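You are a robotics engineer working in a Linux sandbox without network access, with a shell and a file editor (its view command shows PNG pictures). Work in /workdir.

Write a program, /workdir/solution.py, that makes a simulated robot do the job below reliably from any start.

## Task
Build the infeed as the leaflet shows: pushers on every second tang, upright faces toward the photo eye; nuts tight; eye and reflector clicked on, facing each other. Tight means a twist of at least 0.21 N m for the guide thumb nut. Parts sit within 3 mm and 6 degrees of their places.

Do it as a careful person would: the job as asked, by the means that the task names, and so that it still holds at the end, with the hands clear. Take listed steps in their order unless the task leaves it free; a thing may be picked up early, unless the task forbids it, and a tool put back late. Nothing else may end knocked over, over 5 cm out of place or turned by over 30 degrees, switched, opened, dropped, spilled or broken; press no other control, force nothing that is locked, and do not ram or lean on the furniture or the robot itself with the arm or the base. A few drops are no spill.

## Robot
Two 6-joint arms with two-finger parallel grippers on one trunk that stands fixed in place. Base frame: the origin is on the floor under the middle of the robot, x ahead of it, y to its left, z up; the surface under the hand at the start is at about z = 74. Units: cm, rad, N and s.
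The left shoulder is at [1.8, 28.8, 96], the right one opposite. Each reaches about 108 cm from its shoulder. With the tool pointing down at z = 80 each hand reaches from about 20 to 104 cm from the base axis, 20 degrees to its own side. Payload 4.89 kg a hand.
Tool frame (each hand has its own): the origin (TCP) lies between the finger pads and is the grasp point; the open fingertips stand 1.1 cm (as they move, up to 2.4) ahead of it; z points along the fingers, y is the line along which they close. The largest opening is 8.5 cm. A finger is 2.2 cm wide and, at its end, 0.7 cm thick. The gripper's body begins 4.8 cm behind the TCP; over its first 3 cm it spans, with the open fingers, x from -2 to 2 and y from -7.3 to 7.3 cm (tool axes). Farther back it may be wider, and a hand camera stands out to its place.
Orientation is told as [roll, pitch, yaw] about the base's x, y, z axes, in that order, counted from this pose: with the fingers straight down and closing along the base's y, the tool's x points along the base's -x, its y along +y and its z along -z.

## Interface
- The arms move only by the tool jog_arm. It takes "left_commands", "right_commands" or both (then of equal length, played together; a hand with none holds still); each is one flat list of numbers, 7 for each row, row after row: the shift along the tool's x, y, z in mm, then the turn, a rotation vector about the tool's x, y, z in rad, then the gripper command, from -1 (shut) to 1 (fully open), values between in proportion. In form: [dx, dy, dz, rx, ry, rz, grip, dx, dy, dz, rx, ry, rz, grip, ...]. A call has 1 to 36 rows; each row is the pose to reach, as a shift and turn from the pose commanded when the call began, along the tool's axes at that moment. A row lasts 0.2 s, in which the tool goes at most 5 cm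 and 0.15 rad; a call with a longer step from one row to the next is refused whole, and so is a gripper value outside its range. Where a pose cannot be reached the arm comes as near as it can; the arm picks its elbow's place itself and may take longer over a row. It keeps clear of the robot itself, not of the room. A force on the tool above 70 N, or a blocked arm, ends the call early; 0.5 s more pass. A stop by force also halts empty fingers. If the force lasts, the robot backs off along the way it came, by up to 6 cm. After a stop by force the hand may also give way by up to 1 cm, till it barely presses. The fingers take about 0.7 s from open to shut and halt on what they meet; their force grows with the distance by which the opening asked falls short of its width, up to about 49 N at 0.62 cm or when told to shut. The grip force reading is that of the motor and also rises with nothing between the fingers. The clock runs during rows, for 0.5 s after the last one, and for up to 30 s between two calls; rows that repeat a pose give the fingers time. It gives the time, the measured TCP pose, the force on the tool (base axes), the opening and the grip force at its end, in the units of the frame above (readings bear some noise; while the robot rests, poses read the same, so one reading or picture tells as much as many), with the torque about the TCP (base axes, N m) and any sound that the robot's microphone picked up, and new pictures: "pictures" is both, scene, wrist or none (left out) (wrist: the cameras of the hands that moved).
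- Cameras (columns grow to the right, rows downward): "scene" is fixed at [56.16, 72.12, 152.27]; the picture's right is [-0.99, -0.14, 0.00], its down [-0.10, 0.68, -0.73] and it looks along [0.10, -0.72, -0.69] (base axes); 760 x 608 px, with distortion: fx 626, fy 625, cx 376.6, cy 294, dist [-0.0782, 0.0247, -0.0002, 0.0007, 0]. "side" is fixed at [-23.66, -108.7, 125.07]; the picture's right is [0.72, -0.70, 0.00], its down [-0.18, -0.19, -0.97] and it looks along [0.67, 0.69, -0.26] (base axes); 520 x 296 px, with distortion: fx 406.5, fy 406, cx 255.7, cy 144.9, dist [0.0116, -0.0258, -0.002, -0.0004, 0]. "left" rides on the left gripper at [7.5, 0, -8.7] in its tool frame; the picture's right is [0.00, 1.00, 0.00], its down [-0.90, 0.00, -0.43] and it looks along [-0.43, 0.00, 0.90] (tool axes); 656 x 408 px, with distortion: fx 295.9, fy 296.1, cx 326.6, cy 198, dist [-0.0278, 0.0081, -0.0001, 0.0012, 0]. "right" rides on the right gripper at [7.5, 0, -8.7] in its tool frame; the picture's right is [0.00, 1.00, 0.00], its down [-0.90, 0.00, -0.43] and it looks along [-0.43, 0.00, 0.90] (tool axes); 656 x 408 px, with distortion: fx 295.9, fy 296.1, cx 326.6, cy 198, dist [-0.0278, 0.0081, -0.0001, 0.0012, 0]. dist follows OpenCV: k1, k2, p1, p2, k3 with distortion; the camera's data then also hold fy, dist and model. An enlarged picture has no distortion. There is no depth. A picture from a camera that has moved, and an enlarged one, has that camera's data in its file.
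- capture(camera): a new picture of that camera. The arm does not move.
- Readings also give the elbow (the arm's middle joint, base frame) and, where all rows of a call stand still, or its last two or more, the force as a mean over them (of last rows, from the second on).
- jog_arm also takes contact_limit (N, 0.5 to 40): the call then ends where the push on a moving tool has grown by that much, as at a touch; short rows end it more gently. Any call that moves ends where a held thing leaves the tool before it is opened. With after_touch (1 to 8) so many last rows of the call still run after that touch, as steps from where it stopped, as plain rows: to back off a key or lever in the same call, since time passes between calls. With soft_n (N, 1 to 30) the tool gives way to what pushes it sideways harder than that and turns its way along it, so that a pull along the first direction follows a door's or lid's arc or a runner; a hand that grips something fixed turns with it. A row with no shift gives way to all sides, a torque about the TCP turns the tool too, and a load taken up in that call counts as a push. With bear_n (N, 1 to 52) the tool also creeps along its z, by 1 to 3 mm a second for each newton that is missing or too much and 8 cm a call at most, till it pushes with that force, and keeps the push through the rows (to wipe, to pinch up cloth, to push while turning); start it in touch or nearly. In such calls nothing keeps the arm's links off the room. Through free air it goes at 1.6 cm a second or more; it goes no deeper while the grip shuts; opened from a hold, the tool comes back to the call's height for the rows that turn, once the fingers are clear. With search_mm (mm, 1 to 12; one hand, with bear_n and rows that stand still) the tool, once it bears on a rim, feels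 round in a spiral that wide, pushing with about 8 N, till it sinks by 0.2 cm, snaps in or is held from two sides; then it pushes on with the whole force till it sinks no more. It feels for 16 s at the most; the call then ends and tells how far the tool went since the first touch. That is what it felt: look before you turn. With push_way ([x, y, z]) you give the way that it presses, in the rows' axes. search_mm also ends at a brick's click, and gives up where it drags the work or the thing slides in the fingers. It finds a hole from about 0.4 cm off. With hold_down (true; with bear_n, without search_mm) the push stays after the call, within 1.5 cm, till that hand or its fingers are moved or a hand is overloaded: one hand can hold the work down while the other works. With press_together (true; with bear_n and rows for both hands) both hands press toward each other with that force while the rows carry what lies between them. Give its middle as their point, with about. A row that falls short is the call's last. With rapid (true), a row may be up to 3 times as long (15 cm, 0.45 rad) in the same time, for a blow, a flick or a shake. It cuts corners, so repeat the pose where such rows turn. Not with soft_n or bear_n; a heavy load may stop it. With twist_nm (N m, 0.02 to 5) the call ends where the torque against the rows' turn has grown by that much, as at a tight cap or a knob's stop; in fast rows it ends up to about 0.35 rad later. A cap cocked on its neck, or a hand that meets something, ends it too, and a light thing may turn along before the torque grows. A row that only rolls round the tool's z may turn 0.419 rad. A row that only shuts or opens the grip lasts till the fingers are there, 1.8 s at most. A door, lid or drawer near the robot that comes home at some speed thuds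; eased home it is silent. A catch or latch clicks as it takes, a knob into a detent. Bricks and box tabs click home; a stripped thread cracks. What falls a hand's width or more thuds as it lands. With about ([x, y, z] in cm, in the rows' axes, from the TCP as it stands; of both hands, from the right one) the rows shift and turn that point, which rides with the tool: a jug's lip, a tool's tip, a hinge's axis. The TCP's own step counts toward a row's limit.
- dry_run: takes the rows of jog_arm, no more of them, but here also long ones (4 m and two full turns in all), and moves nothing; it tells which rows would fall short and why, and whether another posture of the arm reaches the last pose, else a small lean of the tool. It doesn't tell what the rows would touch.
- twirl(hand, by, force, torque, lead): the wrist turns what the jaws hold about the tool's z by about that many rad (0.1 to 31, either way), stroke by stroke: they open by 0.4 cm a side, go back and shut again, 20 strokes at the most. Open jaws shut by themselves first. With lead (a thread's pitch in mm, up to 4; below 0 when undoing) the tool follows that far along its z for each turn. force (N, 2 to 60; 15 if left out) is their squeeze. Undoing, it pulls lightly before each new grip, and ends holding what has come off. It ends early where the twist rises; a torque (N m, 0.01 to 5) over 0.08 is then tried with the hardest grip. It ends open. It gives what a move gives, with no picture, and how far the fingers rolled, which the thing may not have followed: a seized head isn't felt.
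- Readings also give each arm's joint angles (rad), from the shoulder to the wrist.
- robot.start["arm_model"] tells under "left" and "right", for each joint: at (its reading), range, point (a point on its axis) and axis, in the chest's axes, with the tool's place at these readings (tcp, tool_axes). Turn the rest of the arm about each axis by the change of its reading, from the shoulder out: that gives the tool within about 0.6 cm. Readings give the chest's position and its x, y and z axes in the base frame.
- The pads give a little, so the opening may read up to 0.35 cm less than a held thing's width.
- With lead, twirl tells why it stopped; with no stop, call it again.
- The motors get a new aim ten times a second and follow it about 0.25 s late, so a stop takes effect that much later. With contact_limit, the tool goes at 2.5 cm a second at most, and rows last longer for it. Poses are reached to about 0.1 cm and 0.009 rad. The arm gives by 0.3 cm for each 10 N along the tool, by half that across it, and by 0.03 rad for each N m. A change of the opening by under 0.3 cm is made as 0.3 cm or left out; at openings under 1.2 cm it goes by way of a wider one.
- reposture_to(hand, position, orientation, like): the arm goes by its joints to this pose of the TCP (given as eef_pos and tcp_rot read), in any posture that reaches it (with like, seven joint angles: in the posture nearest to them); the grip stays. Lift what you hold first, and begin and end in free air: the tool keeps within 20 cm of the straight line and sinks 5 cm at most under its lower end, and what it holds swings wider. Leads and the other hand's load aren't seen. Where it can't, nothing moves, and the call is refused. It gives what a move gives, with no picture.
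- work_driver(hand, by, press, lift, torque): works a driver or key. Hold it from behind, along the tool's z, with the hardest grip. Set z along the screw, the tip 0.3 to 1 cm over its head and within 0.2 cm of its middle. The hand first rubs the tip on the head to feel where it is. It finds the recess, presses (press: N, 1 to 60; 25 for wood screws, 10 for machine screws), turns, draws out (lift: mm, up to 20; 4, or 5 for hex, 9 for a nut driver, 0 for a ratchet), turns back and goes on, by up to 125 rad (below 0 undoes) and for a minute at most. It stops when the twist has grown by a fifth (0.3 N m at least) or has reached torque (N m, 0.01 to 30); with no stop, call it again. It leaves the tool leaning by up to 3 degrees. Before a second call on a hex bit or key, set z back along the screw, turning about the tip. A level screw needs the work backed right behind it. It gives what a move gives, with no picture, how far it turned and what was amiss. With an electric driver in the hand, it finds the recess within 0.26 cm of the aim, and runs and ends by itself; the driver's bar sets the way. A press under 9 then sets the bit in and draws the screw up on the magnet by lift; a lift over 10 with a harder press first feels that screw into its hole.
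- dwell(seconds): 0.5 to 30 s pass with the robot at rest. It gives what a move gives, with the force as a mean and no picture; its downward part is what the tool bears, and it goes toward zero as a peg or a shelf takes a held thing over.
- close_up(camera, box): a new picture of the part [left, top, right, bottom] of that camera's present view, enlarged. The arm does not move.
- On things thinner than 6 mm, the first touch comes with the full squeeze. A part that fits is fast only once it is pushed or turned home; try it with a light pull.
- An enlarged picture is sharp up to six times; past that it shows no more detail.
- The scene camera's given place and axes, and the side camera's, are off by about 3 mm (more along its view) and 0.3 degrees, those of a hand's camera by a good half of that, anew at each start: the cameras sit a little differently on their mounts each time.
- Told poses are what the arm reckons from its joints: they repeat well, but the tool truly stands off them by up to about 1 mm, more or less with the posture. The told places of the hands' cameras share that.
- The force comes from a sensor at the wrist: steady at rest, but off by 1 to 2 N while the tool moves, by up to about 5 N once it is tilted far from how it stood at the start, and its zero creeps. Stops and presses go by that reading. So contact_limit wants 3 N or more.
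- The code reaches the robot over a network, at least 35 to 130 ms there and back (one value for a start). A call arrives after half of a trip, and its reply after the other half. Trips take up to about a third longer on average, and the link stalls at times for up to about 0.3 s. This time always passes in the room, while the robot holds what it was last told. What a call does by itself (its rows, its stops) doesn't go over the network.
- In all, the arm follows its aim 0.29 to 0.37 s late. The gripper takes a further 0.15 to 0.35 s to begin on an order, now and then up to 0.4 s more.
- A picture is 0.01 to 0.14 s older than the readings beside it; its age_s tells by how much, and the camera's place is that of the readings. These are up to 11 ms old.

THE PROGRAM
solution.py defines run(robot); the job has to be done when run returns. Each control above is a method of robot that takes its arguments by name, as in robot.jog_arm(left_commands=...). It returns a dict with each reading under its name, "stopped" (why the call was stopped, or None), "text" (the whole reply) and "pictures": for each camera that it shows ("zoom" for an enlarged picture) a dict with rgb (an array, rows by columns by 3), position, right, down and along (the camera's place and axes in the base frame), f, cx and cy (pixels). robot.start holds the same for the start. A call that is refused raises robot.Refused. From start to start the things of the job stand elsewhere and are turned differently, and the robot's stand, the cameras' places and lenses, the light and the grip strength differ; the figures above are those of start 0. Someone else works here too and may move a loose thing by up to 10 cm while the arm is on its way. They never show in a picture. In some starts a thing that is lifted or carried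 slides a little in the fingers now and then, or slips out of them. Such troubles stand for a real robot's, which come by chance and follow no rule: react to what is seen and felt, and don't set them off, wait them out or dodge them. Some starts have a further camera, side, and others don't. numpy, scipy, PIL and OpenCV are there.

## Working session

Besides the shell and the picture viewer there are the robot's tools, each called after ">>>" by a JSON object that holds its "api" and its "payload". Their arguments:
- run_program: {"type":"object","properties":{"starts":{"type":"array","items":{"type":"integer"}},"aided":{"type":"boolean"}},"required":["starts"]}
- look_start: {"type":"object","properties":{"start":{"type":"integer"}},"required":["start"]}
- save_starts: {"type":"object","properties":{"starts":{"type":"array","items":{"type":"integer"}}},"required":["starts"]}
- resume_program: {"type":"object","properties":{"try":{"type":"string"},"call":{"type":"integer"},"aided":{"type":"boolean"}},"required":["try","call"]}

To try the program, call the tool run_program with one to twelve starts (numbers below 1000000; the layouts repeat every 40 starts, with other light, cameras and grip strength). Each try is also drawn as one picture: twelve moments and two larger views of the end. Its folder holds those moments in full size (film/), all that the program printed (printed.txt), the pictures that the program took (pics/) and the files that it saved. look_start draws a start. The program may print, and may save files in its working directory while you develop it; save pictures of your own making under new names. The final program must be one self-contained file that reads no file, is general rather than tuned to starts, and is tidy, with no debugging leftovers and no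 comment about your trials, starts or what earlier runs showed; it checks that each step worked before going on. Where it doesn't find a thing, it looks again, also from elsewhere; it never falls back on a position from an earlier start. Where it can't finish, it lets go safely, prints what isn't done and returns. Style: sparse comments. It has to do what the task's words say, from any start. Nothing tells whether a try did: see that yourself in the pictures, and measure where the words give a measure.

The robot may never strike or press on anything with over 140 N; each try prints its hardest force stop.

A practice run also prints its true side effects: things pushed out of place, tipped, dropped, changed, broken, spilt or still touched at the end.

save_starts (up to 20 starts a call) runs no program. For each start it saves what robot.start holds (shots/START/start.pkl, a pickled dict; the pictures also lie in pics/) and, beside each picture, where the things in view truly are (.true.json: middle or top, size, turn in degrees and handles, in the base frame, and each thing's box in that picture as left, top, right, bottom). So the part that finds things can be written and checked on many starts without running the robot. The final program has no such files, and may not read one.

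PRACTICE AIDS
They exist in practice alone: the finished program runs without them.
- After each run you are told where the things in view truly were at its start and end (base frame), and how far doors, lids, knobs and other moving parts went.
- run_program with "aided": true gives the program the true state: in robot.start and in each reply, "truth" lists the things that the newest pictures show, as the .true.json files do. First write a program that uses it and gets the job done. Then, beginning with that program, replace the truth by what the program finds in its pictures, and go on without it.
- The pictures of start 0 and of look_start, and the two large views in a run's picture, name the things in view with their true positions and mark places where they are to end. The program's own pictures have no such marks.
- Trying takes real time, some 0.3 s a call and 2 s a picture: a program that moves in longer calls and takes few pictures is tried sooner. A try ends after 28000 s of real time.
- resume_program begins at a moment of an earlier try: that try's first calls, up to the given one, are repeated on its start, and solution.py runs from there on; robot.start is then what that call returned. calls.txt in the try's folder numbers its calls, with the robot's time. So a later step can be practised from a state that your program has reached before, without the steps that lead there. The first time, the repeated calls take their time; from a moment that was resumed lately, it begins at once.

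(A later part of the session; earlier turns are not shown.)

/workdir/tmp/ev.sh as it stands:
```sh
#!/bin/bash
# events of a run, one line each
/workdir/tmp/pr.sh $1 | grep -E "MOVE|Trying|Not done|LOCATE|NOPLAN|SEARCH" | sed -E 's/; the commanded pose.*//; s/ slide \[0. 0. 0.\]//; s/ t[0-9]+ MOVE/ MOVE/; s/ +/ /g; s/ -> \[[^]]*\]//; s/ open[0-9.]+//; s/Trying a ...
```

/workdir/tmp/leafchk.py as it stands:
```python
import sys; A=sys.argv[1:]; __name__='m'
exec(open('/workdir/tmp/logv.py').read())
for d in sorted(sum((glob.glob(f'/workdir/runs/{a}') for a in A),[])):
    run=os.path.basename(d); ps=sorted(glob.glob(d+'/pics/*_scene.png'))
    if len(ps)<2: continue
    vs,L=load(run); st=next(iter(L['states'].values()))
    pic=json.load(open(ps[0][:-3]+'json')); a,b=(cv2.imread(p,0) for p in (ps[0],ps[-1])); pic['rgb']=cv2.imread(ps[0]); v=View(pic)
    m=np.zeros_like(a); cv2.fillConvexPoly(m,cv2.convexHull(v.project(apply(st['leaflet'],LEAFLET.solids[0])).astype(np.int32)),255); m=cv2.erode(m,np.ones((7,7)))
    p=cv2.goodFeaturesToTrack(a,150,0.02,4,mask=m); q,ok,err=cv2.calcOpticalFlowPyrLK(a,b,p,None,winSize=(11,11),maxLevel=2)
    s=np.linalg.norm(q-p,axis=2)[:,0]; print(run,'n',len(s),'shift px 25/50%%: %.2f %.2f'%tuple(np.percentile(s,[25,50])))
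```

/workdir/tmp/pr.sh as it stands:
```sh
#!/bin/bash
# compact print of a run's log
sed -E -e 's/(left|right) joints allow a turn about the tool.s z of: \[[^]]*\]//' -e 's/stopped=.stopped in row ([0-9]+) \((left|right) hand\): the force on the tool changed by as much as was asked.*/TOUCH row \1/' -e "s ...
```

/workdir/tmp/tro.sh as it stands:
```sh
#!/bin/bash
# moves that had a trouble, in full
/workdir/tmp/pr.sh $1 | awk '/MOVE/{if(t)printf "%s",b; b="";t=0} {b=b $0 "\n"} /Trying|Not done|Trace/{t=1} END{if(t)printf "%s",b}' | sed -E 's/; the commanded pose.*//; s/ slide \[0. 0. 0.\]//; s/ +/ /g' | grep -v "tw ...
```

>>> {"api": "run_program", "payload": {"starts": [60,47,61,62,64,66]}}

```text
start 60: the program ran to its end; ended at 385 s after 200 calls; force stops 0; side effects: none; picture: runs/020_start60/film.png
truly, at the start (base frame, cm): chain pusher middle [84.2, 46.8, 76.3], turned 23.0 degrees; chain pusher middle [64.2, 29.1, 76.3], turned 102.0 degrees; chain pusher middle [58.2, 13.9, 76.3], turned -139.0 degrees; chain pusher middle [55.7, -19.4, 76.3], turned 83.0 degrees; wear strip middle [77.4, 37.6, 74.6], turned -6.0 degrees; side guide middle [88.4, -0.7, 75.0], turned 86.0 degrees; wear strip middle [67.1, 47.9, 74.6], turned -6.0 degrees; side guide middle [68.4, -10.4, 75.0], turned -20.0 degrees; guide thumb nut middle [58.1, 28.2, 75.6], turned 57.0 degrees; guide thumb nut middle [60.1, 7.2, 75.6], turned 178.0 degrees; guide thumb nut middle [64.1, -27.3, 75.6], turned 160.0 degrees; guide thumb nut middle [58.9, 0.7, 75.6], turned -81.0 degrees; photo eye middle [64.2, -20.3, 75.2], turned -66.0 degrees; reflector middle [82.1, -23.3, 75.1], turned 24.0 degrees
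truly, at the end (base frame, cm): chain pusher middle [99.8, 49.8, 75.1], turned 65.0 degrees; chain pusher middle [74.0, 5.2, 80.5], turned -90.0 degrees; chain pusher middle [74.0, 12.9, 80.5], turned -90.0 degrees; chain pusher middle [74.0, 20.5, 80.5], turned -90.0 degrees; wear strip middle [77.4, 37.6, 74.6], turned -6.0 degrees; side guide middle [88.4, -0.7, 75.0], turned 86.0 degrees; wear strip middle [67.1, 47.9, 74.6], turned -6.0 degrees; side guide middle [68.4, -10.4, 75.0], turned -20.0 degrees; guide thumb nut middle [58.1, 28.2, 75.6], turned 57.0 degrees; guide thumb nut middle [60.1, 7.2, 75.6], turned 178.0 degrees; guide thumb nut middle [64.1, -27.3, 75.6], turned 160.0 degrees; guide thumb nut middle [58.9, 0.7, 75.6], turned -81.0 degrees; photo eye middle [64.2, -20.3, 75.2], turned -66.0 degrees; reflector middle [82.1, -23.3, 75.1], turned 24.0 degrees
Trying again: the left arm was stopped on its way: row 7 (left hand): the held thing left the tool
Not done: a pusher could not be brought to its place. Still to fit: 1 x pusher, 2 x wear strip, 2 x side guide, 4 x thumb nut, 1 x photo eye, 1 x reflector
real time 307 cpu 42 MB 232

start 47: the program ran to its end; ended at 1308 s after 368 calls; force stops 0; side effects: none; picture: runs/020_start47/film.png
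truly, at the start (base frame, cm): chain pusher middle [58.8, 19.8, 76.3], turned 79.0 degrees; chain pusher middle [68.4, 3.6, 76.3], turned -97.0 degrees; chain pusher middle [58.9, 5.1, 76.3], turned -137.0 degrees; chain pusher middle [91.4, -4.1, 76.3], turned 7.0 degrees; wear strip middle [76.2, 19.7, 74.6], turned 14.0 degrees; side guide middle [67.7, -21.6, 75.0], turned 1.0 degrees; wear strip middle [82.6, 38.3, 74.6], turned 35.0 degrees; side guide middle [82.0, -31.1, 75.0], turned -11.0 degrees; guide thumb nut middle [70.6, -7.5, 75.6], turned 136.0 degrees; guide thumb nut middle [61.9, -37.7, 75.6], turned -123.0 degrees; guide thumb nut middle [70.8, 10.1, 75.6], turned 66.0 degrees; guide thumb nut middle [88.2, -12.8, 75.6], turned 139.0 degrees; photo eye middle [70.0, -40.4, 75.2], turned 132.0 degrees; reflector middle [97.0, -39.0, 75.1], turned -173.0 degrees
truly, at the end (base frame, cm): chain pusher middle [79.0, -9.8, 80.5], turned -90.0 degrees; chain pusher middle [79.0, 5.5, 80.5], turned -90.0 degrees; chain pusher middle [79.0, -2.1, 80.5], turned -90.0 degrees; chain pusher middle [79.0, 13.1, 80.5], turned -90.0 degrees; wear strip middle [75.5, 1.7, 79.1], turned -90.0 degrees; side guide middle [82.3, 1.7, 80.7], turned 90.0 degrees; wear strip middle [82.5, 1.7, 79.1], turned 90.0 degrees; side guide middle [75.7, 1.7, 80.7], turned -90.0 degrees; guide thumb nut middle [75.5, -6.8, 81.7], turned 50.0 degrees; guide thumb nut middle [75.5, 10.2, 81.7], turned -122.0 degrees; guide thumb nut middle [82.5, 10.2, 81.7], turned 70.0 degrees; guide thumb nut middle [82.5, -6.8, 81.7], turned 142.0 degrees; photo eye middle [83.2, -14.5, 81.5], turned -90.0 degrees; reflector middle [75.2, -14.5, 81.5], turned -90.0 degrees
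real time 1044 cpu 36 MB 458

start 61: the program ran to its end; ended at 1247 s after 358 calls; force stops 0; side effects: none; picture: runs/020_start61/film.png
truly, at the start (base frame, cm): chain pusher middle [70.7, 28.4, 76.3], turned -99.0 degrees; chain pusher middle [52.1, 22.4, 76.3], turned -81.0 degrees; chain pusher middle [65.0, 6.9, 76.3], turned -95.0 degrees; chain pusher middle [63.8, -27.2, 76.3], turned -34.0 degrees; wear strip middle [69.7, 34.9, 74.6], turned 3.0 degrees; side guide middle [69.1, -13.4, 75.0], turned 6.0 degrees; wear strip middle [80.5, 52.3, 74.6], turned -27.0 degrees; side guide middle [69.3, -20.1, 75.0], turned 0.0 degrees; guide thumb nut middle [54.7, 0.5, 75.6], turned -20.0 degrees; guide thumb nut middle [60.4, 13.9, 75.6], turned -80.0 degrees; guide thumb nut middle [54.2, 14.7, 75.6], turned 72.0 degrees; guide thumb nut middle [87.4, -9.5, 75.6], turned -55.0 degrees; photo eye middle [70.7, -27.4, 75.2], turned 86.0 degrees; reflector middle [86.0, -17.3, 75.1], turned -172.0 degrees
truly, at the end (base frame, cm): chain pusher middle [74.0, 0.2, 80.5], turned -90.0 degrees; chain pusher middle [74.0, 7.9, 80.5], turned -90.0 degrees; chain pusher middle [74.0, 23.1, 80.5], turned -90.0 degrees; chain pusher middle [74.0, 15.5, 80.5], turned -90.0 degrees; wear strip middle [70.5, 11.7, 79.1], turned -90.0 degrees; side guide middle [77.3, 11.6, 80.7], turned 90.0 degrees; wear strip middle [77.5, 11.7, 79.1], turned -90.0 degrees; side guide middle [70.8, 11.7, 80.7], turned -90.0 degrees; guide thumb nut middle [70.5, 20.2, 81.7], turned -23.0 degrees; guide thumb nut middle [70.5, 3.2, 81.7], turned -168.0 degrees; guide thumb nut middle [77.5, 20.2, 81.7], turned 166.0 degrees; guide thumb nut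 middle [77.5, 3.2, 81.7], turned -142.0 degrees; photo eye middle [78.2, -4.5, 81.5], turned -90.0 degrees; reflector middle [70.2, -4.5, 81.5], turned -90.0 degrees
real time 1003 cpu 37 MB 445

start 62: the program ran to its end; ended at 1279 s after 362 calls; force stops 0; side effects: none; picture: runs/020_start62/film.png
truly, at the start (base frame, cm): chain pusher middle [59.6, 23.6, 76.3], turned -121.0 degrees; chain pusher middle [62.7, 13.8, 76.3], turned -104.0 degrees; chain pusher middle [65.3, 7.4, 76.3], turned 38.0 degrees; chain pusher middle [53.2, -25.5, 76.3], turned -168.0 degrees; wear strip middle [62.8, 34.1, 74.6], turned -5.0 degrees; side guide middle [72.9, -12.0, 75.0], turned 0.0 degrees; wear strip middle [76.1, 52.4, 74.6], turned -28.0 degrees; side guide middle [63.1, -38.2, 75.0], turned -40.0 degrees; guide thumb nut middle [54.7, 19.4, 75.6], turned 162.0 degrees; guide thumb nut middle [57.7, 6.7, 75.6], turned 103.0 degrees; guide thumb nut middle [55.6, -19.9, 75.6], turned 128.0 degrees; guide thumb nut middle [83.2, -0.6, 75.6], turned 75.0 degrees; photo eye middle [75.8, -20.2, 75.2], turned -175.0 degrees; reflector middle [78.3, -37.3, 75.1], turned 62.0 degrees
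truly, at the end (base frame, cm): chain pusher middle [74.0, 7.8, 80.5], turned -90.0 degrees; chain pusher middle [74.0, 15.5, 80.5], turned -90.0 degrees; chain pusher middle [74.0, 23.1, 80.5], turned -90.0 degrees; chain pusher middle [74.0, 0.2, 80.5], turned -90.0 degrees; wear strip middle [70.5, 11.6, 79.1], turned -90.0 degrees; side guide middle [77.3, 11.6, 80.7], turned 90.0 degrees; wear strip middle [77.5, 11.7, 79.1], turned -90.0 degrees; side guide middle [70.7, 11.7, 80.7], turned -90.0 degrees; guide thumb nut middle [70.5, 20.2, 81.7], turned 78.0 degrees; guide thumb nut middle [77.5, 20.2, 81.7], turned -161.0 degrees; guide thumb nut middle [70.5, 3.2, 81.7], turned -45.0 degrees; guide thumb nut middle [77.5, 3.2, 81.7], turned 167.0 degrees; photo eye middle [78.2, -4.5, 81.5], turned -90.0 degrees; reflector middle [70.2, -4.5, 81.5], turned -90.0 degrees
Trying again: the reflector has slipped out
real time 1020 cpu 39 MB 453

start 64: the program ran to its end; ended at 1283 s after 356 calls; force stops 0; side effects: none; picture: runs/020_start64/film.png
truly, at the start (base frame, cm): chain pusher middle [56.2, -2.2, 76.3], turned 123.0 degrees; chain pusher middle [62.1, 9.5, 76.3], turned 12.0 degrees; chain pusher middle [60.6, -4.0, 76.3], turned -76.0 degrees; chain pusher middle [58.8, -9.8, 76.3], turned -76.0 degrees; wear strip middle [66.4, 17.8, 74.6], turned -3.0 degrees; side guide middle [69.7, -53.9, 75.0], turned -108.0 degrees; wear strip middle [79.0, 39.8, 74.6], turned -4.0 degrees; side guide middle [62.7, -27.3, 75.0], turned -13.0 degrees; guide thumb nut middle [52.2, -40.4, 75.6], turned -5.0 degrees; guide thumb nut middle [63.7, -36.0, 75.6], turned -56.0 degrees; guide thumb nut middle [65.0, -9.4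, 75.6], turned -21.0 degrees; guide thumb nut middle [76.5, -35.3, 75.6], turned -53.0 degrees; photo eye middle [86.4, -34.3, 75.2], turned 145.0 degrees; reflector middle [91.7, -43.5, 75.1], turned -80.0 degrees
truly, at the end (base frame, cm): chain pusher middle [74.0, 0.5, 80.5], turned -90.0 degrees; chain pusher middle [74.0, -7.2, 80.5], turned -90.0 degrees; chain pusher middle [74.0, 8.1, 80.5], turned -90.0 degrees; chain pusher middle [74.0, -14.7, 80.5], turned -90.0 degrees; wear strip middle [70.5, -3.3, 79.1], turned -90.0 degrees; side guide middle [77.3, -3.3, 80.7], turned 90.0 degrees; wear strip middle [77.5, -3.3, 79.1], turned -90.0 degrees; side guide middle [70.8, -3.3, 80.7], turned -90.0 degrees; guide thumb nut middle [77.5, -11.8, 81.7], turned -91.0 degrees; guide thumb nut middle [70.5, -11.8, 81.7], turned -143.0 degrees; guide thumb nut middle [70.5, 5.2, 81.7], turned 163.0 degrees; guide thumb nut middle [77.5, 5.2, 81.7], turned -140.0 degrees; photo eye middle [78.2, -19.5, 81.5], turned -90.0 degrees; reflector middle [70.2, -19.5, 81.5], turned -90.0 degrees
real time 1047 cpu 35 MB 464

start 66: the program ran to its end; ended at 1304 s after 383 calls; force stops 0; side effects: none; picture: runs/020_start66/film.png
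truly, at the start (base frame, cm): chain pusher middle [62.3, 34.5, 76.3], turned 135.0 degrees; chain pusher middle [70.0, 9.1, 76.3], turned -71.0 degrees; chain pusher middle [64.4, 22.7, 76.3], turned -115.0 degrees; chain pusher middle [71.2, -2.5, 76.3], turned -8.0 degrees; wear strip middle [82.9, 39.5, 74.6], turned -12.0 degrees; side guide middle [67.6, -9.8, 75.0], turned -1.0 degrees; wear strip middle [84.2, 58.6, 74.6], turned -17.0 degrees; side guide middle [78.3, -19.9, 75.0], turned 1.0 degrees; guide thumb nut middle [55.7, 37.5, 75.6], turned 148.0 degrees; guide thumb nut middle [62.5, -0.2, 75.6], turned 154.0 degrees; guide thumb nut middle [57.2, 8.7, 75.6], turned -91.0 degrees; guide thumb nut middle [71.1, 30.4, 75.6], turned 55.0 degrees; photo eye middle [60.7, -18.4, 75.2], turned -93.0 degrees; reflector middle [97.6, -25.7, 75.1], turned 56.0 degrees
truly, at the end (base frame, cm): chain pusher middle [79.0, 12.9, 80.5], turned -90.0 degrees; chain pusher middle [79.0, 28.1, 80.5], turned -89.0 degrees; chain pusher middle [79.0, 5.2, 80.5], turned -90.0 degrees; chain pusher middle [79.0, 20.5, 80.5], turned -90.0 degrees; wear strip middle [75.5, 16.7, 79.1], turned 90.0 degrees; side guide middle [82.3, 16.6, 80.7], turned 90.0 degrees; wear strip middle [82.5, 16.7, 79.1], turned -90.0 degrees; side guide middle [75.7, 16.7, 80.7], turned -90.0 degrees; guide thumb nut middle [82.5, 8.2, 81.7], turned 152.0 degrees; guide thumb nut middle [75.5, 25.2, 81.7], turned 66.0 degrees; guide thumb nut middle [82.5, 25.2, 81.7], turned -92.0 degrees; guide thumb nut middle [75.5, 8.2, 81.7], turned -122.0 degrees; photo eye middle [83.2, 0.5, 81.5], turned -90.0 degrees; reflector middle [75.2, 0.5, 81.5], turned -90.0 degrees
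Trying again: the side guide is not between the fingers
real time 1053 cpu 49 MB 470
```

```bash
cd /workdir; tmp/ev.sh 020_start60 | tail -32; python tmp/leafchk.py '020*'; tmp/tro.sh 020_start62
```

```text
#33 MOVE pusher left [55.61 -19.5 76.28] s1.14 final w1.6 lean 0,0 cost 0.0
#54 MOVE pusher left [58.18 13.98 76.28] s1.00 final w1.6 lean 0,0 cost 0.0
#74 MOVE pusher left [84.19 47.1 76.28] s1.15 final w1.6 lean 0,0 cost 0.0
  ! the left arm was stopped on its way: stopped in row 7 (left hand): the held thing left the tool
 #86 SEARCH pusher from view 37
 #94 LOCATE pusher v[37, 38, 39, 40] 2s [99.81 49.95 75.08] down [1. -0. -0.] s1.04
#94 MOVE pusher left [64.22 29.23 76.28] s1.15 final w1.6 lean 0,0 cost 0.0
#115 NOPLAN pusher 1s [99.81 49.95 75.08] down [1. -0. -0.]
 #115 SEARCH pusher from view 49
 #126 LOCATE pusher v[50, 51, 52, 53] 4s
 #161 LOCATE pusher v[63, 64, 65, 66] 3s
#169 NOPLAN pusher 0s
 #169 SEARCH pusher from view 70
 #178 LOCATE pusher v[70, 71, 72, 73] 4s [99.8 49.94 75.13] down [1. -0.01 0.01] s1.12
#178 NOPLAN pusher 1s [99.8 49.94 75.13] down [1. -0.01 0.01]
 #178 SEARCH pusher from view 74
 #189 LOCATE pusher v[75, 76, 77, 78] 4s [99.88 50.15 74.94] down [-0.84 0. 0.53] s0.88
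#189 NOPLAN pusher 0s [99.88 50.15 74.94] down [-0.84 0. 0.53]
 #189 SEARCH pusher from view 79
 #198 LOCATE pusher v[79, 80, 81, 82] 1s [99.83 49.96 75.08] down [1. -0. -0.] s1.14
Not done: a pusher could not be brought to its place. Still to fit: 1 x pusher, 2 x wear strip, 2 x side guide, 4 x thumb nut, 1 x photo eye, 1 x refl
020_start47 n 136 shift px 25/50%: 0.01 0.03
020_start60 n 150 shift px 25/50%: 0.04 0.09
020_start61 n 150 shift px 25/50%: 0.01 0.02
020_start62 n 124 shift px 25/50%: 0.06 0.12
020_start64 n 133 shift px 25/50%: 0.03 0.05
020_start66 n 142 shift px 25/50%: 0.03 0.10
#319 t947 MOVE reflector right [ 78.31 -37.34 75.06] s1.01 -> [ 60.84 -24.34 74. ] staging w2.4 open4.0 lean 37,52 cost 7.2
 fit inspect reflector v[117, 118] d[-0.13 0.07 0. ] r[0. 0. 0.6] s0.77 n436
 fit take reflector v[119] d[-0.27 0.17 0. ] r[-0. -0. -2.2] s0.71 n87
 #326 grip 0.0 -> gap 2.4 44.2 F [ 0.5 -0.8 1.4]
 #329 jog_arm {'contact_limit': 6} tcp [ 62.65 -24.37 83.27] F [ 0.4 -2. 0.6] gap 0.0 stopped='stopped in row 7 (right hand): the held thing left the tool
Trying again: the reflector has slipped out
 #329 RECOVER tcp [ 62.65 -24.37 83.27] conveyor [73.98 11.67 78.4 ]
 #331 grip 0.6 -> gap 0.6 0.1 F [ 0.3 -2. 0.9]
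 #332 SEARCH reflector from view 120
 #340 LOCATE reflector v[120, 121, 122, 123] 2s [ 61.16 -24.44 75.8 ] down [-0. -0. -1.] s1.04
```

View /workdir/runs/020_start60/film.png

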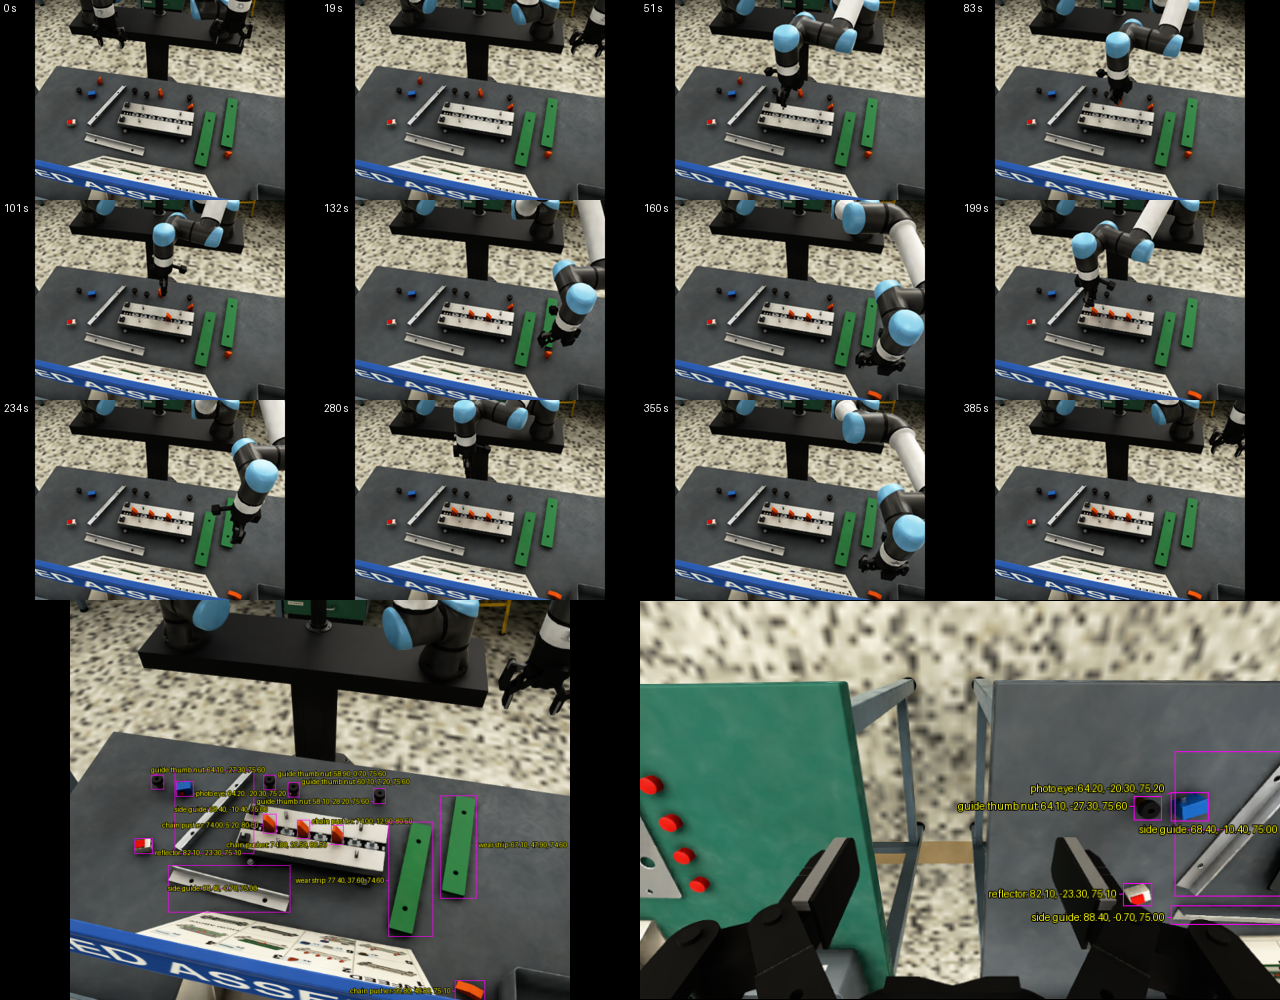

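```bash
cd /workdir && ls && wc -l dev/*.py && cat tmp/mk.sh tmp/ed.py && cat dev/a_geom.py dev/b_shape.py dev/c_parts.py
```

```text
bak
dev
log.txt
pics
runs
shots
solution.py
start0
tmp
    82 dev/a_geom.py
    95 dev/b_shape.py
    48 dev/base0.py
   154 dev/c_parts.py
    43 dev/d_kin.py
   211 dev/e_fit.py
   447 dev/f_scene.py
   120 dev/g_robot.py
   280 dev/h_plan.py
   466 dev/i_task.py
    39 dev/x_explore.py
    20 dev/x_torque.py
    33 dev/y_inject.py
    86 dev/z_debug.py
  2124 total
#!/bin/bash
cd /workdir; cat dev/[a-i]_*.py dev/z_debug.py $1 > solution.py; cd tmp; python -c "exec(open('../solution.py').read())"
def sub(f,a,b,n=1):
    f='/workdir/dev/'+f; s=open(f).read(); assert s.count(a)>=1,(f,a); open(f,'w').write(s.replace(a,b) if n==0 else s.replace(a,b,n))
def between(f,a,b,new):
    f='/workdir/dev/'+f; s=open(f).read(); i=s.index(a); j=s.index(b,i) if b else len(s); open(f,'w').write(s[:i]+new+s[j:])
A,B,C,D,E_,F,G,H,I,ZD='a_geom.py b_shape.py c_parts.py d_kin.py e_fit.py f_scene.py g_robot.py h_plan.py i_task.py z_debug.py'.split()
"""Builds the infeed: pushers, wear strips, side guides, thumb nuts, photo eye and reflector.

Lengths are in cm, poses are 4 x 4 matrices in the base frame.
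"""
import contextlib
import functools
import itertools
import re

import cv2
import numpy as np
from scipy import ndimage
from scipy.spatial.transform import Rotation

HANDS = ("left", "right")
X, Y, Z = np.eye(3)
TOOL_DOWN = np.diag([-1.0, 1.0, -1.0])
TABLE = 74.0
OPEN = 8.5


# ---------------------------------------------------------------- geometry

def rot(vector):
    return cv2.Rodrigues(np.asarray(vector, float))[0]


def rotvec(matrix):
    return Rotation.from_matrix(matrix[:3, :3]).as_rotvec()


def pose(place=(0, 0, 0), turn=None):
    T = np.eye(4)
    T[:3, 3] = place
    if turn is not None:
        T[:3, :3] = turn
    return T


def inv(T):
    return pose(-T[:3, :3].T @ T[:3, 3], T[:3, :3].T)


def apply(T, points):
    return np.asarray(points, float) @ T[:3, :3].T + T[:3, 3]


def shifted(T, by):
    return pose(T[:3, 3] + by, T[:3, :3])


def unit(v):
    return v / (np.linalg.norm(v, axis=-1, keepdims=True) + 1e-12)


def wrap(angle):
    return (angle + np.pi) % (2 * np.pi) - np.pi


def heading(v):
    return np.arctan2(v[1], v[0])


def lean_between(a, b):
    """Rotation vector of the shortest turn from direction a to direction b."""
    axis = np.cross(a, b)
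    return unit(axis) * np.arctan2(np.linalg.norm(axis), a @ b)


def grid_of(*axes):
    return np.stack(np.meshgrid(*axes, indexing="ij"), -1).reshape(-1, len(axes))


def tool_turn(yaw, lean=(0, 0, 0)):
    return rot(lean) @ rot(Z * yaw) @ TOOL_DOWN


def yaw_and_lean(T):
    lean = lean_between(-Z, T[:3, 2])
    return heading(-(rot(-lean) @ T[:3, 0])), lean


# ---------------------------------------------------------------- shapes

class Shape:
    """Convex prisms with points sampled along their edges."""

    def __init__(self, spacing):
        self.spacing = spacing
        self.planes, self.boxes, self.solids, self.samples = [], [], [], []

    def edge(self, a, b, face, other, weight, outline_only=False):
        length = np.linalg.norm(b - a)
        count, weight = int(length / self.spacing + 0.637) or 1, weight * (0.3 if length > 20 else 1)
        for t in (np.arange(count) + 0.5) / count:
            self.samples.append([*(a + t * (b - a)), *unit(b - a), *face, *other, weight, outline_only])

    def prism(self, outline, low, high, frame=np.eye(4), weight=1.0, smooth=False, open_foot=False):
        outline = np.asarray(outline, float)
        foot, top = (apply(frame, np.c_[outline, np.full(len(outline), z)]) for z in (low, high))
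        up = frame[:3, 2]
        sides = unit(np.cross(np.roll(foot, -1, 0) - foot, up))
        for i in range(len(outline) if weight else 0):
            self.edge(top[i - 1], top[i], up, sides[i - 1], weight)
            self.edge(foot[i], top[i], sides[i - 1], sides[i], weight, smooth)
            if not open_foot:
                self.edge(foot[i - 1], foot[i], -up, sides[i - 1], weight)
        normals = np.vstack([sides, up, -up])
        self.planes.append(np.c_[normals, np.sum(normals * np.vstack([foot, top[0], foot[0]]), 1)])
        self.solids.append(np.vstack([foot, top]))
        least, most = np.r_[outline.min(0), low], np.r_[outline.max(0), high]
        self.boxes.append((frame @ pose((least + most) / 2), (most - least) / 2))
        return self

    def box(self, xs, ys, zs, **options):
        (x0, x1), (y0, y1) = sorted(xs), sorted(ys)
        return self.prism([(x0, y0), (x1, y0), (x1, y1), (x0, y1)], *zs, **options)

    def rod(self, x, y, radius, zs, sides=24, **options):
        turns = np.arange(sides) * 2 * np.pi / sides
        self.prism(np.c_[np.cos(turns), np.sin(turns)] * radius + [x, y], *zs, smooth=True, **options)
        if radius > 1:
            frame, half = self.boxes.pop()
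            self.boxes += [(frame @ pose(turn=rot(Z * k * np.pi / 4)), half * [1, 0.41, 1]) for k in range(4)]
        return self

    def mark(self, corners, normal, weight=1.0):
        corners = np.asarray(corners, float)
        for a, b in zip(np.roll(corners, 1, 0), corners):
            self.edge(a, b, normal, normal, weight)
        return self

    def ring(self, centre, radius, normal=Z, weight=1.0):
        turns = np.arange(24) * np.pi / 12
        return self.mark(np.c_[np.cos(turns), np.sin(turns), 0 * turns] * radius + centre, normal, weight)

    def done(self):
        table = np.array(self.samples).reshape(-1, 14)
        self.points, self.tangents, self.faces, self.others = (table[:, i:i + 3] for i in (0, 3, 6, 9))
        self.weights, self.outline_only = table[:, 12], table[:, 13] > 0
        self.corners = np.vstack(self.solids)
        self.middle = (self.corners.min(0) + self.corners.max(0)) / 2
        self.radius = np.linalg.norm(self.corners - self.middle, axis=1).max()
        self.levers = np.sqrt(self.radius ** 2 - np.ptp(self.corners, axis=0) ** 2 / 4)
        self.frames = np.array([frame for frame, _ in self.boxes])
        self.halves = np.array([half for _, half in self.boxes])
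        return self

    def skin(self, solid, density):
        """Points spread evenly over the bare faces of one solid, each with its normal."""
        low, size = self.solids[solid].min(0) - 0.25, np.ptp(self.solids[solid], axis=0) + 0.5
        cloud = low + size * (np.arange(2 * density * size.prod())[:, None] * [0.8191725, 0.6710436, 0.5497005] % 1)
        rows = []
        for *normal, offset in self.planes[solid]:
            height = cloud @ normal - offset
            points = (cloud - np.outer(height, normal))[np.abs(height) < 0.25]
            depths = np.array([(points @ planes[:, :3].T - planes[:, 3]).max(1) for planes in self.planes])
            rows += [[*point, *normal] for point in points[(depths[solid] < 1e-6) & (np.sum(depths < 1e-6, 0) == 1)]]
        return np.array(rows).reshape(-1, 6)

    def hits(self, T, eye, points, grow=0.0):
        """For each solid and each ray from the eye through a point: where it enters, as a share of the way there."""
        eye, points = apply(inv(T), eye), apply(inv(T), points)
        entries = np.full((len(self.planes), len(points)), np.inf)
        rays = points - eye
        near = np.linalg.norm(np.cross(unit(rays), self.middle - eye), axis=1) < self.radius + 2 * grow
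        for entry, planes in zip(entries, self.planes if near.any() else ()):
            rate = rays[near] @ planes[:, :3].T
            t = (planes[:, 3] + grow - planes[:, :3] @ eye) / np.where(rate == 0, 1e-12, rate)
            enter = np.maximum(np.where(rate < 0, t, -np.inf).max(1), 0)
            entry[near] = np.where(enter < np.where(rate >= 0, t, np.inf).min(1), enter, np.inf)
        return entries

    def hides(self, T, eye, points, grow=0.0):
        return self.hits(T, eye, points, grow).min(0) < 1


# ---------------------------------------------------------------- the kit
# Conveyor frame: origin on the deck at the middle tang, x toward the photo eye, y toward the eye's side.
# Part frames: origin under the socket or between the holes, z up as built, x the way the part faces.

DECK = 4.4
TANG_PITCH = 3.81
STUD = np.array([8.5, 3.5, 2.6])
PEG = np.array([16.2, 4.0, 2.5])
ACROSS_Y = pose(turn=rot(X * np.pi / 2))
ALONG_X = pose(turn=np.column_stack([Y, Z, X]))
HALF_TURN = pose(turn=rot(Z * np.pi))
ON_EDGES, EDGE_SPAN = unit(np.array([0, -1.68, 2.62])), 3.65  # a side guide that lies like a roof
SIGNS = ((1, 1), (-1, 1), (-1, -1), (1, -1))


def rectangle(x, y, z, half_x, half_y):
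    return [(x + i * half_x, y + j * half_y, z) for i, j in SIGNS]


def conveyor_shape():
    shape = Shape(0.25)
    for side in (1, -1):
        y = side * PEG[1]
        shape.box((-14.42, 17.9), (side * 1.03, side * 5.97), (-2.5, 0), weight=0.4)
        shape.box((PEG[0] - 1.07, PEG[0] + 1.07), (y - 1.08, y + 1.08), (0, 1.26))
        shape.box((PEG[0] - 0.42, PEG[0] + 0.42), (y - 0.42, y + 0.42), (1.26, PEG[2] - 0.1), weight=0)
        shape.mark(rectangle(PEG[0], y, PEG[2], 0.3, 0.3), Z, 2)
    for i, j in SIGNS:
        shape.rod(i * STUD[0], j * STUD[1], 0.4, (0, STUD[2] - 0.1), sides=8, weight=0)
        shape.ring(STUD * [i, j, 1], 0.3)
    for x in np.arange(-3, 4) * TANG_PITCH:
        shape.mark(rectangle(x, 0, -0.22, 1.19, 0.8), Z)
        shape.box((x - 0.5, x + 0.5), (-0.2, 0.2), (-0.22, 1.22), weight=0.5)
        shape.mark(rectangle(x, 0, 1.41, 0.4, 0.1), Z)
    shape.box((-14.4, 17.9), (-1.03, 1.03), (-2.5, -0.3), weight=0)
    for x in (-10.9, 14.4):
        shape.box((x - 1.5, x + 1.5), (-5.5, 5.5), (-DECK, -2.5), weight=0)
        shape.box((x - 1.5, x + 1.5), (-8.6, 8.6), (-DECK, 0.4 - DECK), weight=0)
        for y in (-7.3, 7.3):
            shape.rod(x, y, 0.8, (-DECK, 1.1 - DECK), sides=8, weight=0)
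    return shape.done()


def leaflet_shape():
    sheet = pose((0, -9.4, 0.2), rot(-X * 0.5))
    shape = Shape(1.0).box((-21, 21), (0, 0.2), (0, 30), frame=sheet)
    shape.box((-21, 21), (-9.2, 9.65), (0, 0.3), weight=0)
    return shape.box((-15, 15), (0.3, 10), (6, 28), frame=sheet, weight=0).done()


def finger_reach(gap):
    """How far the fingertips stand ahead of the TCP."""
    return np.sqrt(5.75 ** 2 - (gap / 2 - 0.565) ** 2) - 3.33


@functools.lru_cache(maxsize=None)
def gripper_shape(gap, whole=True):
    tip, inner = finger_reach(gap), gap / 2
    shape = Shape(1.0)
    stairs = ((1.1, 0, 0.72, 0, 1), (1.1, 0, 1.38, 0.7, 4), (1.9, 0, 2.0, 3.9, 4.6), (1.9, 1, 3.3, 4.5, 5.6),
              (1.9, 2, min(4.7, 7.3 - inner), 5.6, 7.3))
    for side, (wide, within, without, near, far) in itertools.product((1, -1), stairs):
        ys = side * (max(inner - within, min(inner, 0.8)) - 0.2 * (not whole)), side * (inner + without)
        shape.box((-wide, wide), ys, (tip - far, tip - near), weight=0)
    shape.box((-2, 2), (-6.1 - 0.14 * gap, 6.1 + 0.14 * gap), (-9.5, -4.8), weight=0)
    if whole:
        shape.box((-5.6, 3.8), (-4.3, 4.3), (-21, -7.8), weight=0)
        shape.box((-6.5, 6.5), (-6.5, 6.5), (-30, -18), weight=0)
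        shape.box((3.8, 9.8), (-2.2, 2.2), (-12.2, -8.9), weight=0)
    return shape.done()


class Kind:
    """One sort of part.

    paints: the colours of its solids, the most telling one first.
    grips: closing axis, width, a point between the faces, and how far past it the fingertips go.
    rests: the direction that points down as it may lie, and how many turns it then is from upright.
    tips: directions that may point down when it is let go to fall flat.
    """

    def __init__(self, name, shape, paints, grips, rests, twins=(), tips=(), turned=False, hull=None):
        self.name, self.shape, self.paints, self.grips = name, shape.done(), paints, grips
        self.paint, self.painted = next(iter(paints.items()))
        self.twins, self.tips, self.turned = [np.eye(4), *twins], [unit(np.array(down)) for down in tips], turned
        self.long = self.shape.radius > 10
        density = 1.0 if self.long else 4.0
        self.skins = {paint: hull.skin(0, density) if hull else np.vstack([shape.skin(i, density) for i in solids])
                      for paint, solids in paints.items()}
        self.rests = [(unit(np.array(down, float)), turns) for down, turns in rests]

    def lying(self, down, place, yaw):
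        """Its pose on the table with its middle over `place`."""
        turn = rot(Z * yaw) @ (rot(lean_between(down, -Z)) if down[2] < 0.999 else rot(X * np.pi))
        middle = turn @ self.shape.middle
        return pose((place[0] - middle[0], place[1] - middle[1], TABLE - (self.shape.corners @ turn[2]).min()), turn)

    def rest(self, T):
        return max(self.rests, key=lambda rest: -rest[0] @ T[2, :3])

    def plain(self, T):
        """Of the poses that look the same as T, the one for which the rests and grips are given."""
        if self.turned:
            return T @ pose(turn=rot(Z * heading(-T[2])))
        if self is STRIP and T[2, 2] < 0:
            return T @ pose(2 * self.shape.middle, rot(X * np.pi))
        return T


CONVEYOR, LEAFLET = conveyor_shape(), leaflet_shape()
BENCH = Shape(1.0).box((-63.3, 66.7), (-26.8, 43), (-DECK - 3, -DECK), weight=0).done()
SURROUNDINGS = (Shape(1.0).box((-64, -33), (21.5, 43), (-DECK, 9.5 - DECK), weight=0)
                .box((-64, 67), (41, 50), (-DECK, 80), weight=0).done())
PUSHER = Kind(
    "pusher",
    Shape(0.15).prism([(-1.08, 0), (1.08, 0), (1.08, 4.56), (0.49, 4.56), (-1.08, 2.12)], -0.79, 0.79, ACROSS_Y),
    {"warm": [0]}, [(Y, 1.6, (0, 0, 2.1), 0.5), (X, 2.2, (0, 0, 1.5), 0.6), (Z, 4.6, (0.6, 0, 2.28), 0.6)],
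    [(-Z, 0), (Y, 1), (-Y, 1), (X, 1), (-X, 1), ((-2.44, 0, 1.57), 2)])
STRIP = Kind(
    "wear strip",
    Shape(0.3).box((-13.48, 13.48), (-2.39, 2.39), (0, 1.19)).ring((8.5, 0, 1.19), 0.6).ring((-8.5, 0, 1.19), 0.6),
    {"green": [0]}, [(Y, 4.8, (0, 0, 0.6), 0.3), (Z, 1.2, (0, -1.7, 0.6), 0.55), (-Z, 1.2, (0, 1.7, 0.6), 0.55)],
    [(-Z, 0)], [HALF_TURN], [(0, 1.3, -1), (0, -1.3, -1)])
GUIDE = Kind(
    "side guide",
    Shape(0.3).box((-13.5, 13.5), (-1.25, 1.37), (0, 0.37)).box((-13.5, 13.5), (1.37, 1.74), (0, 2.05))
    .ring((8.5, 0, 0.37), 0.5).ring((-8.5, 0, 0.37), 0.5).ring((8.5, 0, 0), 0.5, -Z).ring((-8.5, 0, 0), 0.5, -Z),
    {"pale": [0, 1]},
    [(Y, 0.4, (0, 1.555, 1.3), 0.55), (Z, 0.4, (0, -0.5, 0.185), 0.55),
     (np.cross(X, ON_EDGES), EDGE_SPAN, (0, 0.245, 1.025), 0.12)],
    [(-Z, 0), (Y, 1), (ON_EDGES, 2)], tips=[(0, 1, -1)],
    hull=Shape(1.0).prism([(-1.25, 0), (1.74, 0), (1.74, 2.05), (1.37, 2.05), (-1.25, 0.37)], -13.5, 13.5, ALONG_X))
NUT = Kind(
    "thumb nut",
    Shape(0.15).rod(0, 0, 1.39, (2.11, 3.1), weight=0.5).rod(0, 0, 1.32, (3.1, 3.2), open_foot=True)
    .rod(0, 0, 0.79, (0, 2.11)).ring((0, 0, 3.2), 0.48),
    {"dark": [0, 1], "brass": [2]}, [(Y, 2.8, (0, 0, 2.65), 0.55), (Z, 3.2, (0, 0, 1.6), 0.6), (Y, 1.6, (0, 0, 0.8), 0.5)],
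    [(-Z, 0), ((2.11, 0, -0.6), 1), (X, 1), (Z, 2)], turned=True)
EYE = Kind(
    "photo eye",
    Shape(0.15).box((-1.19, 1.19), (-1.18, 1.18), (0, 3.59)).rod(0, 2.35, 0.72, (1.19, 1.6), frame=ALONG_X, weight=2)
    .rod(0, 2.57, 0.36, (-1.98, -1.19), frame=ALONG_X, weight=2),
    {"blue": [0]},
    [(Y, 2.4, (0, 0, 2.0), 0.6), (X, 3.6, (-0.19, 0, 2.5), 0.6), (Z, 3.6, (0, 0, 1.8), 0.6)],
    [(Y, 1), (-Y, 1), (-Z, 0), (Z, 2), ((1.63, 0, -0.41), 1), ((-2.21, 0, -0.79), 1)])
REFLECTOR = Kind(
    "reflector",
    Shape(0.15).box((-0.88, 0.88), (-1.19, 1.19), (0, 3.59)).box((0.88, 1.23), (-0.99, 0.99), (1.21, 3.38), weight=2),
    {"warm": [1], "pale": [0]},
    [(Y, 2.4, (0, 0, 2.0), 0.6), (X, 2.15, (0.18, 0, 2.3), 0.6), (Z, 3.6, (0, 0, 1.8), 0.6)],
    [(-X, 1), (-Z, 0), (Y, 1), (-Y, 1), (X, 1), (Z, 2)])
KIT = {PUSHER: 4, STRIP: 2, GUIDE: 2, NUT: 4, EYE: 1, REFLECTOR: 1}
```

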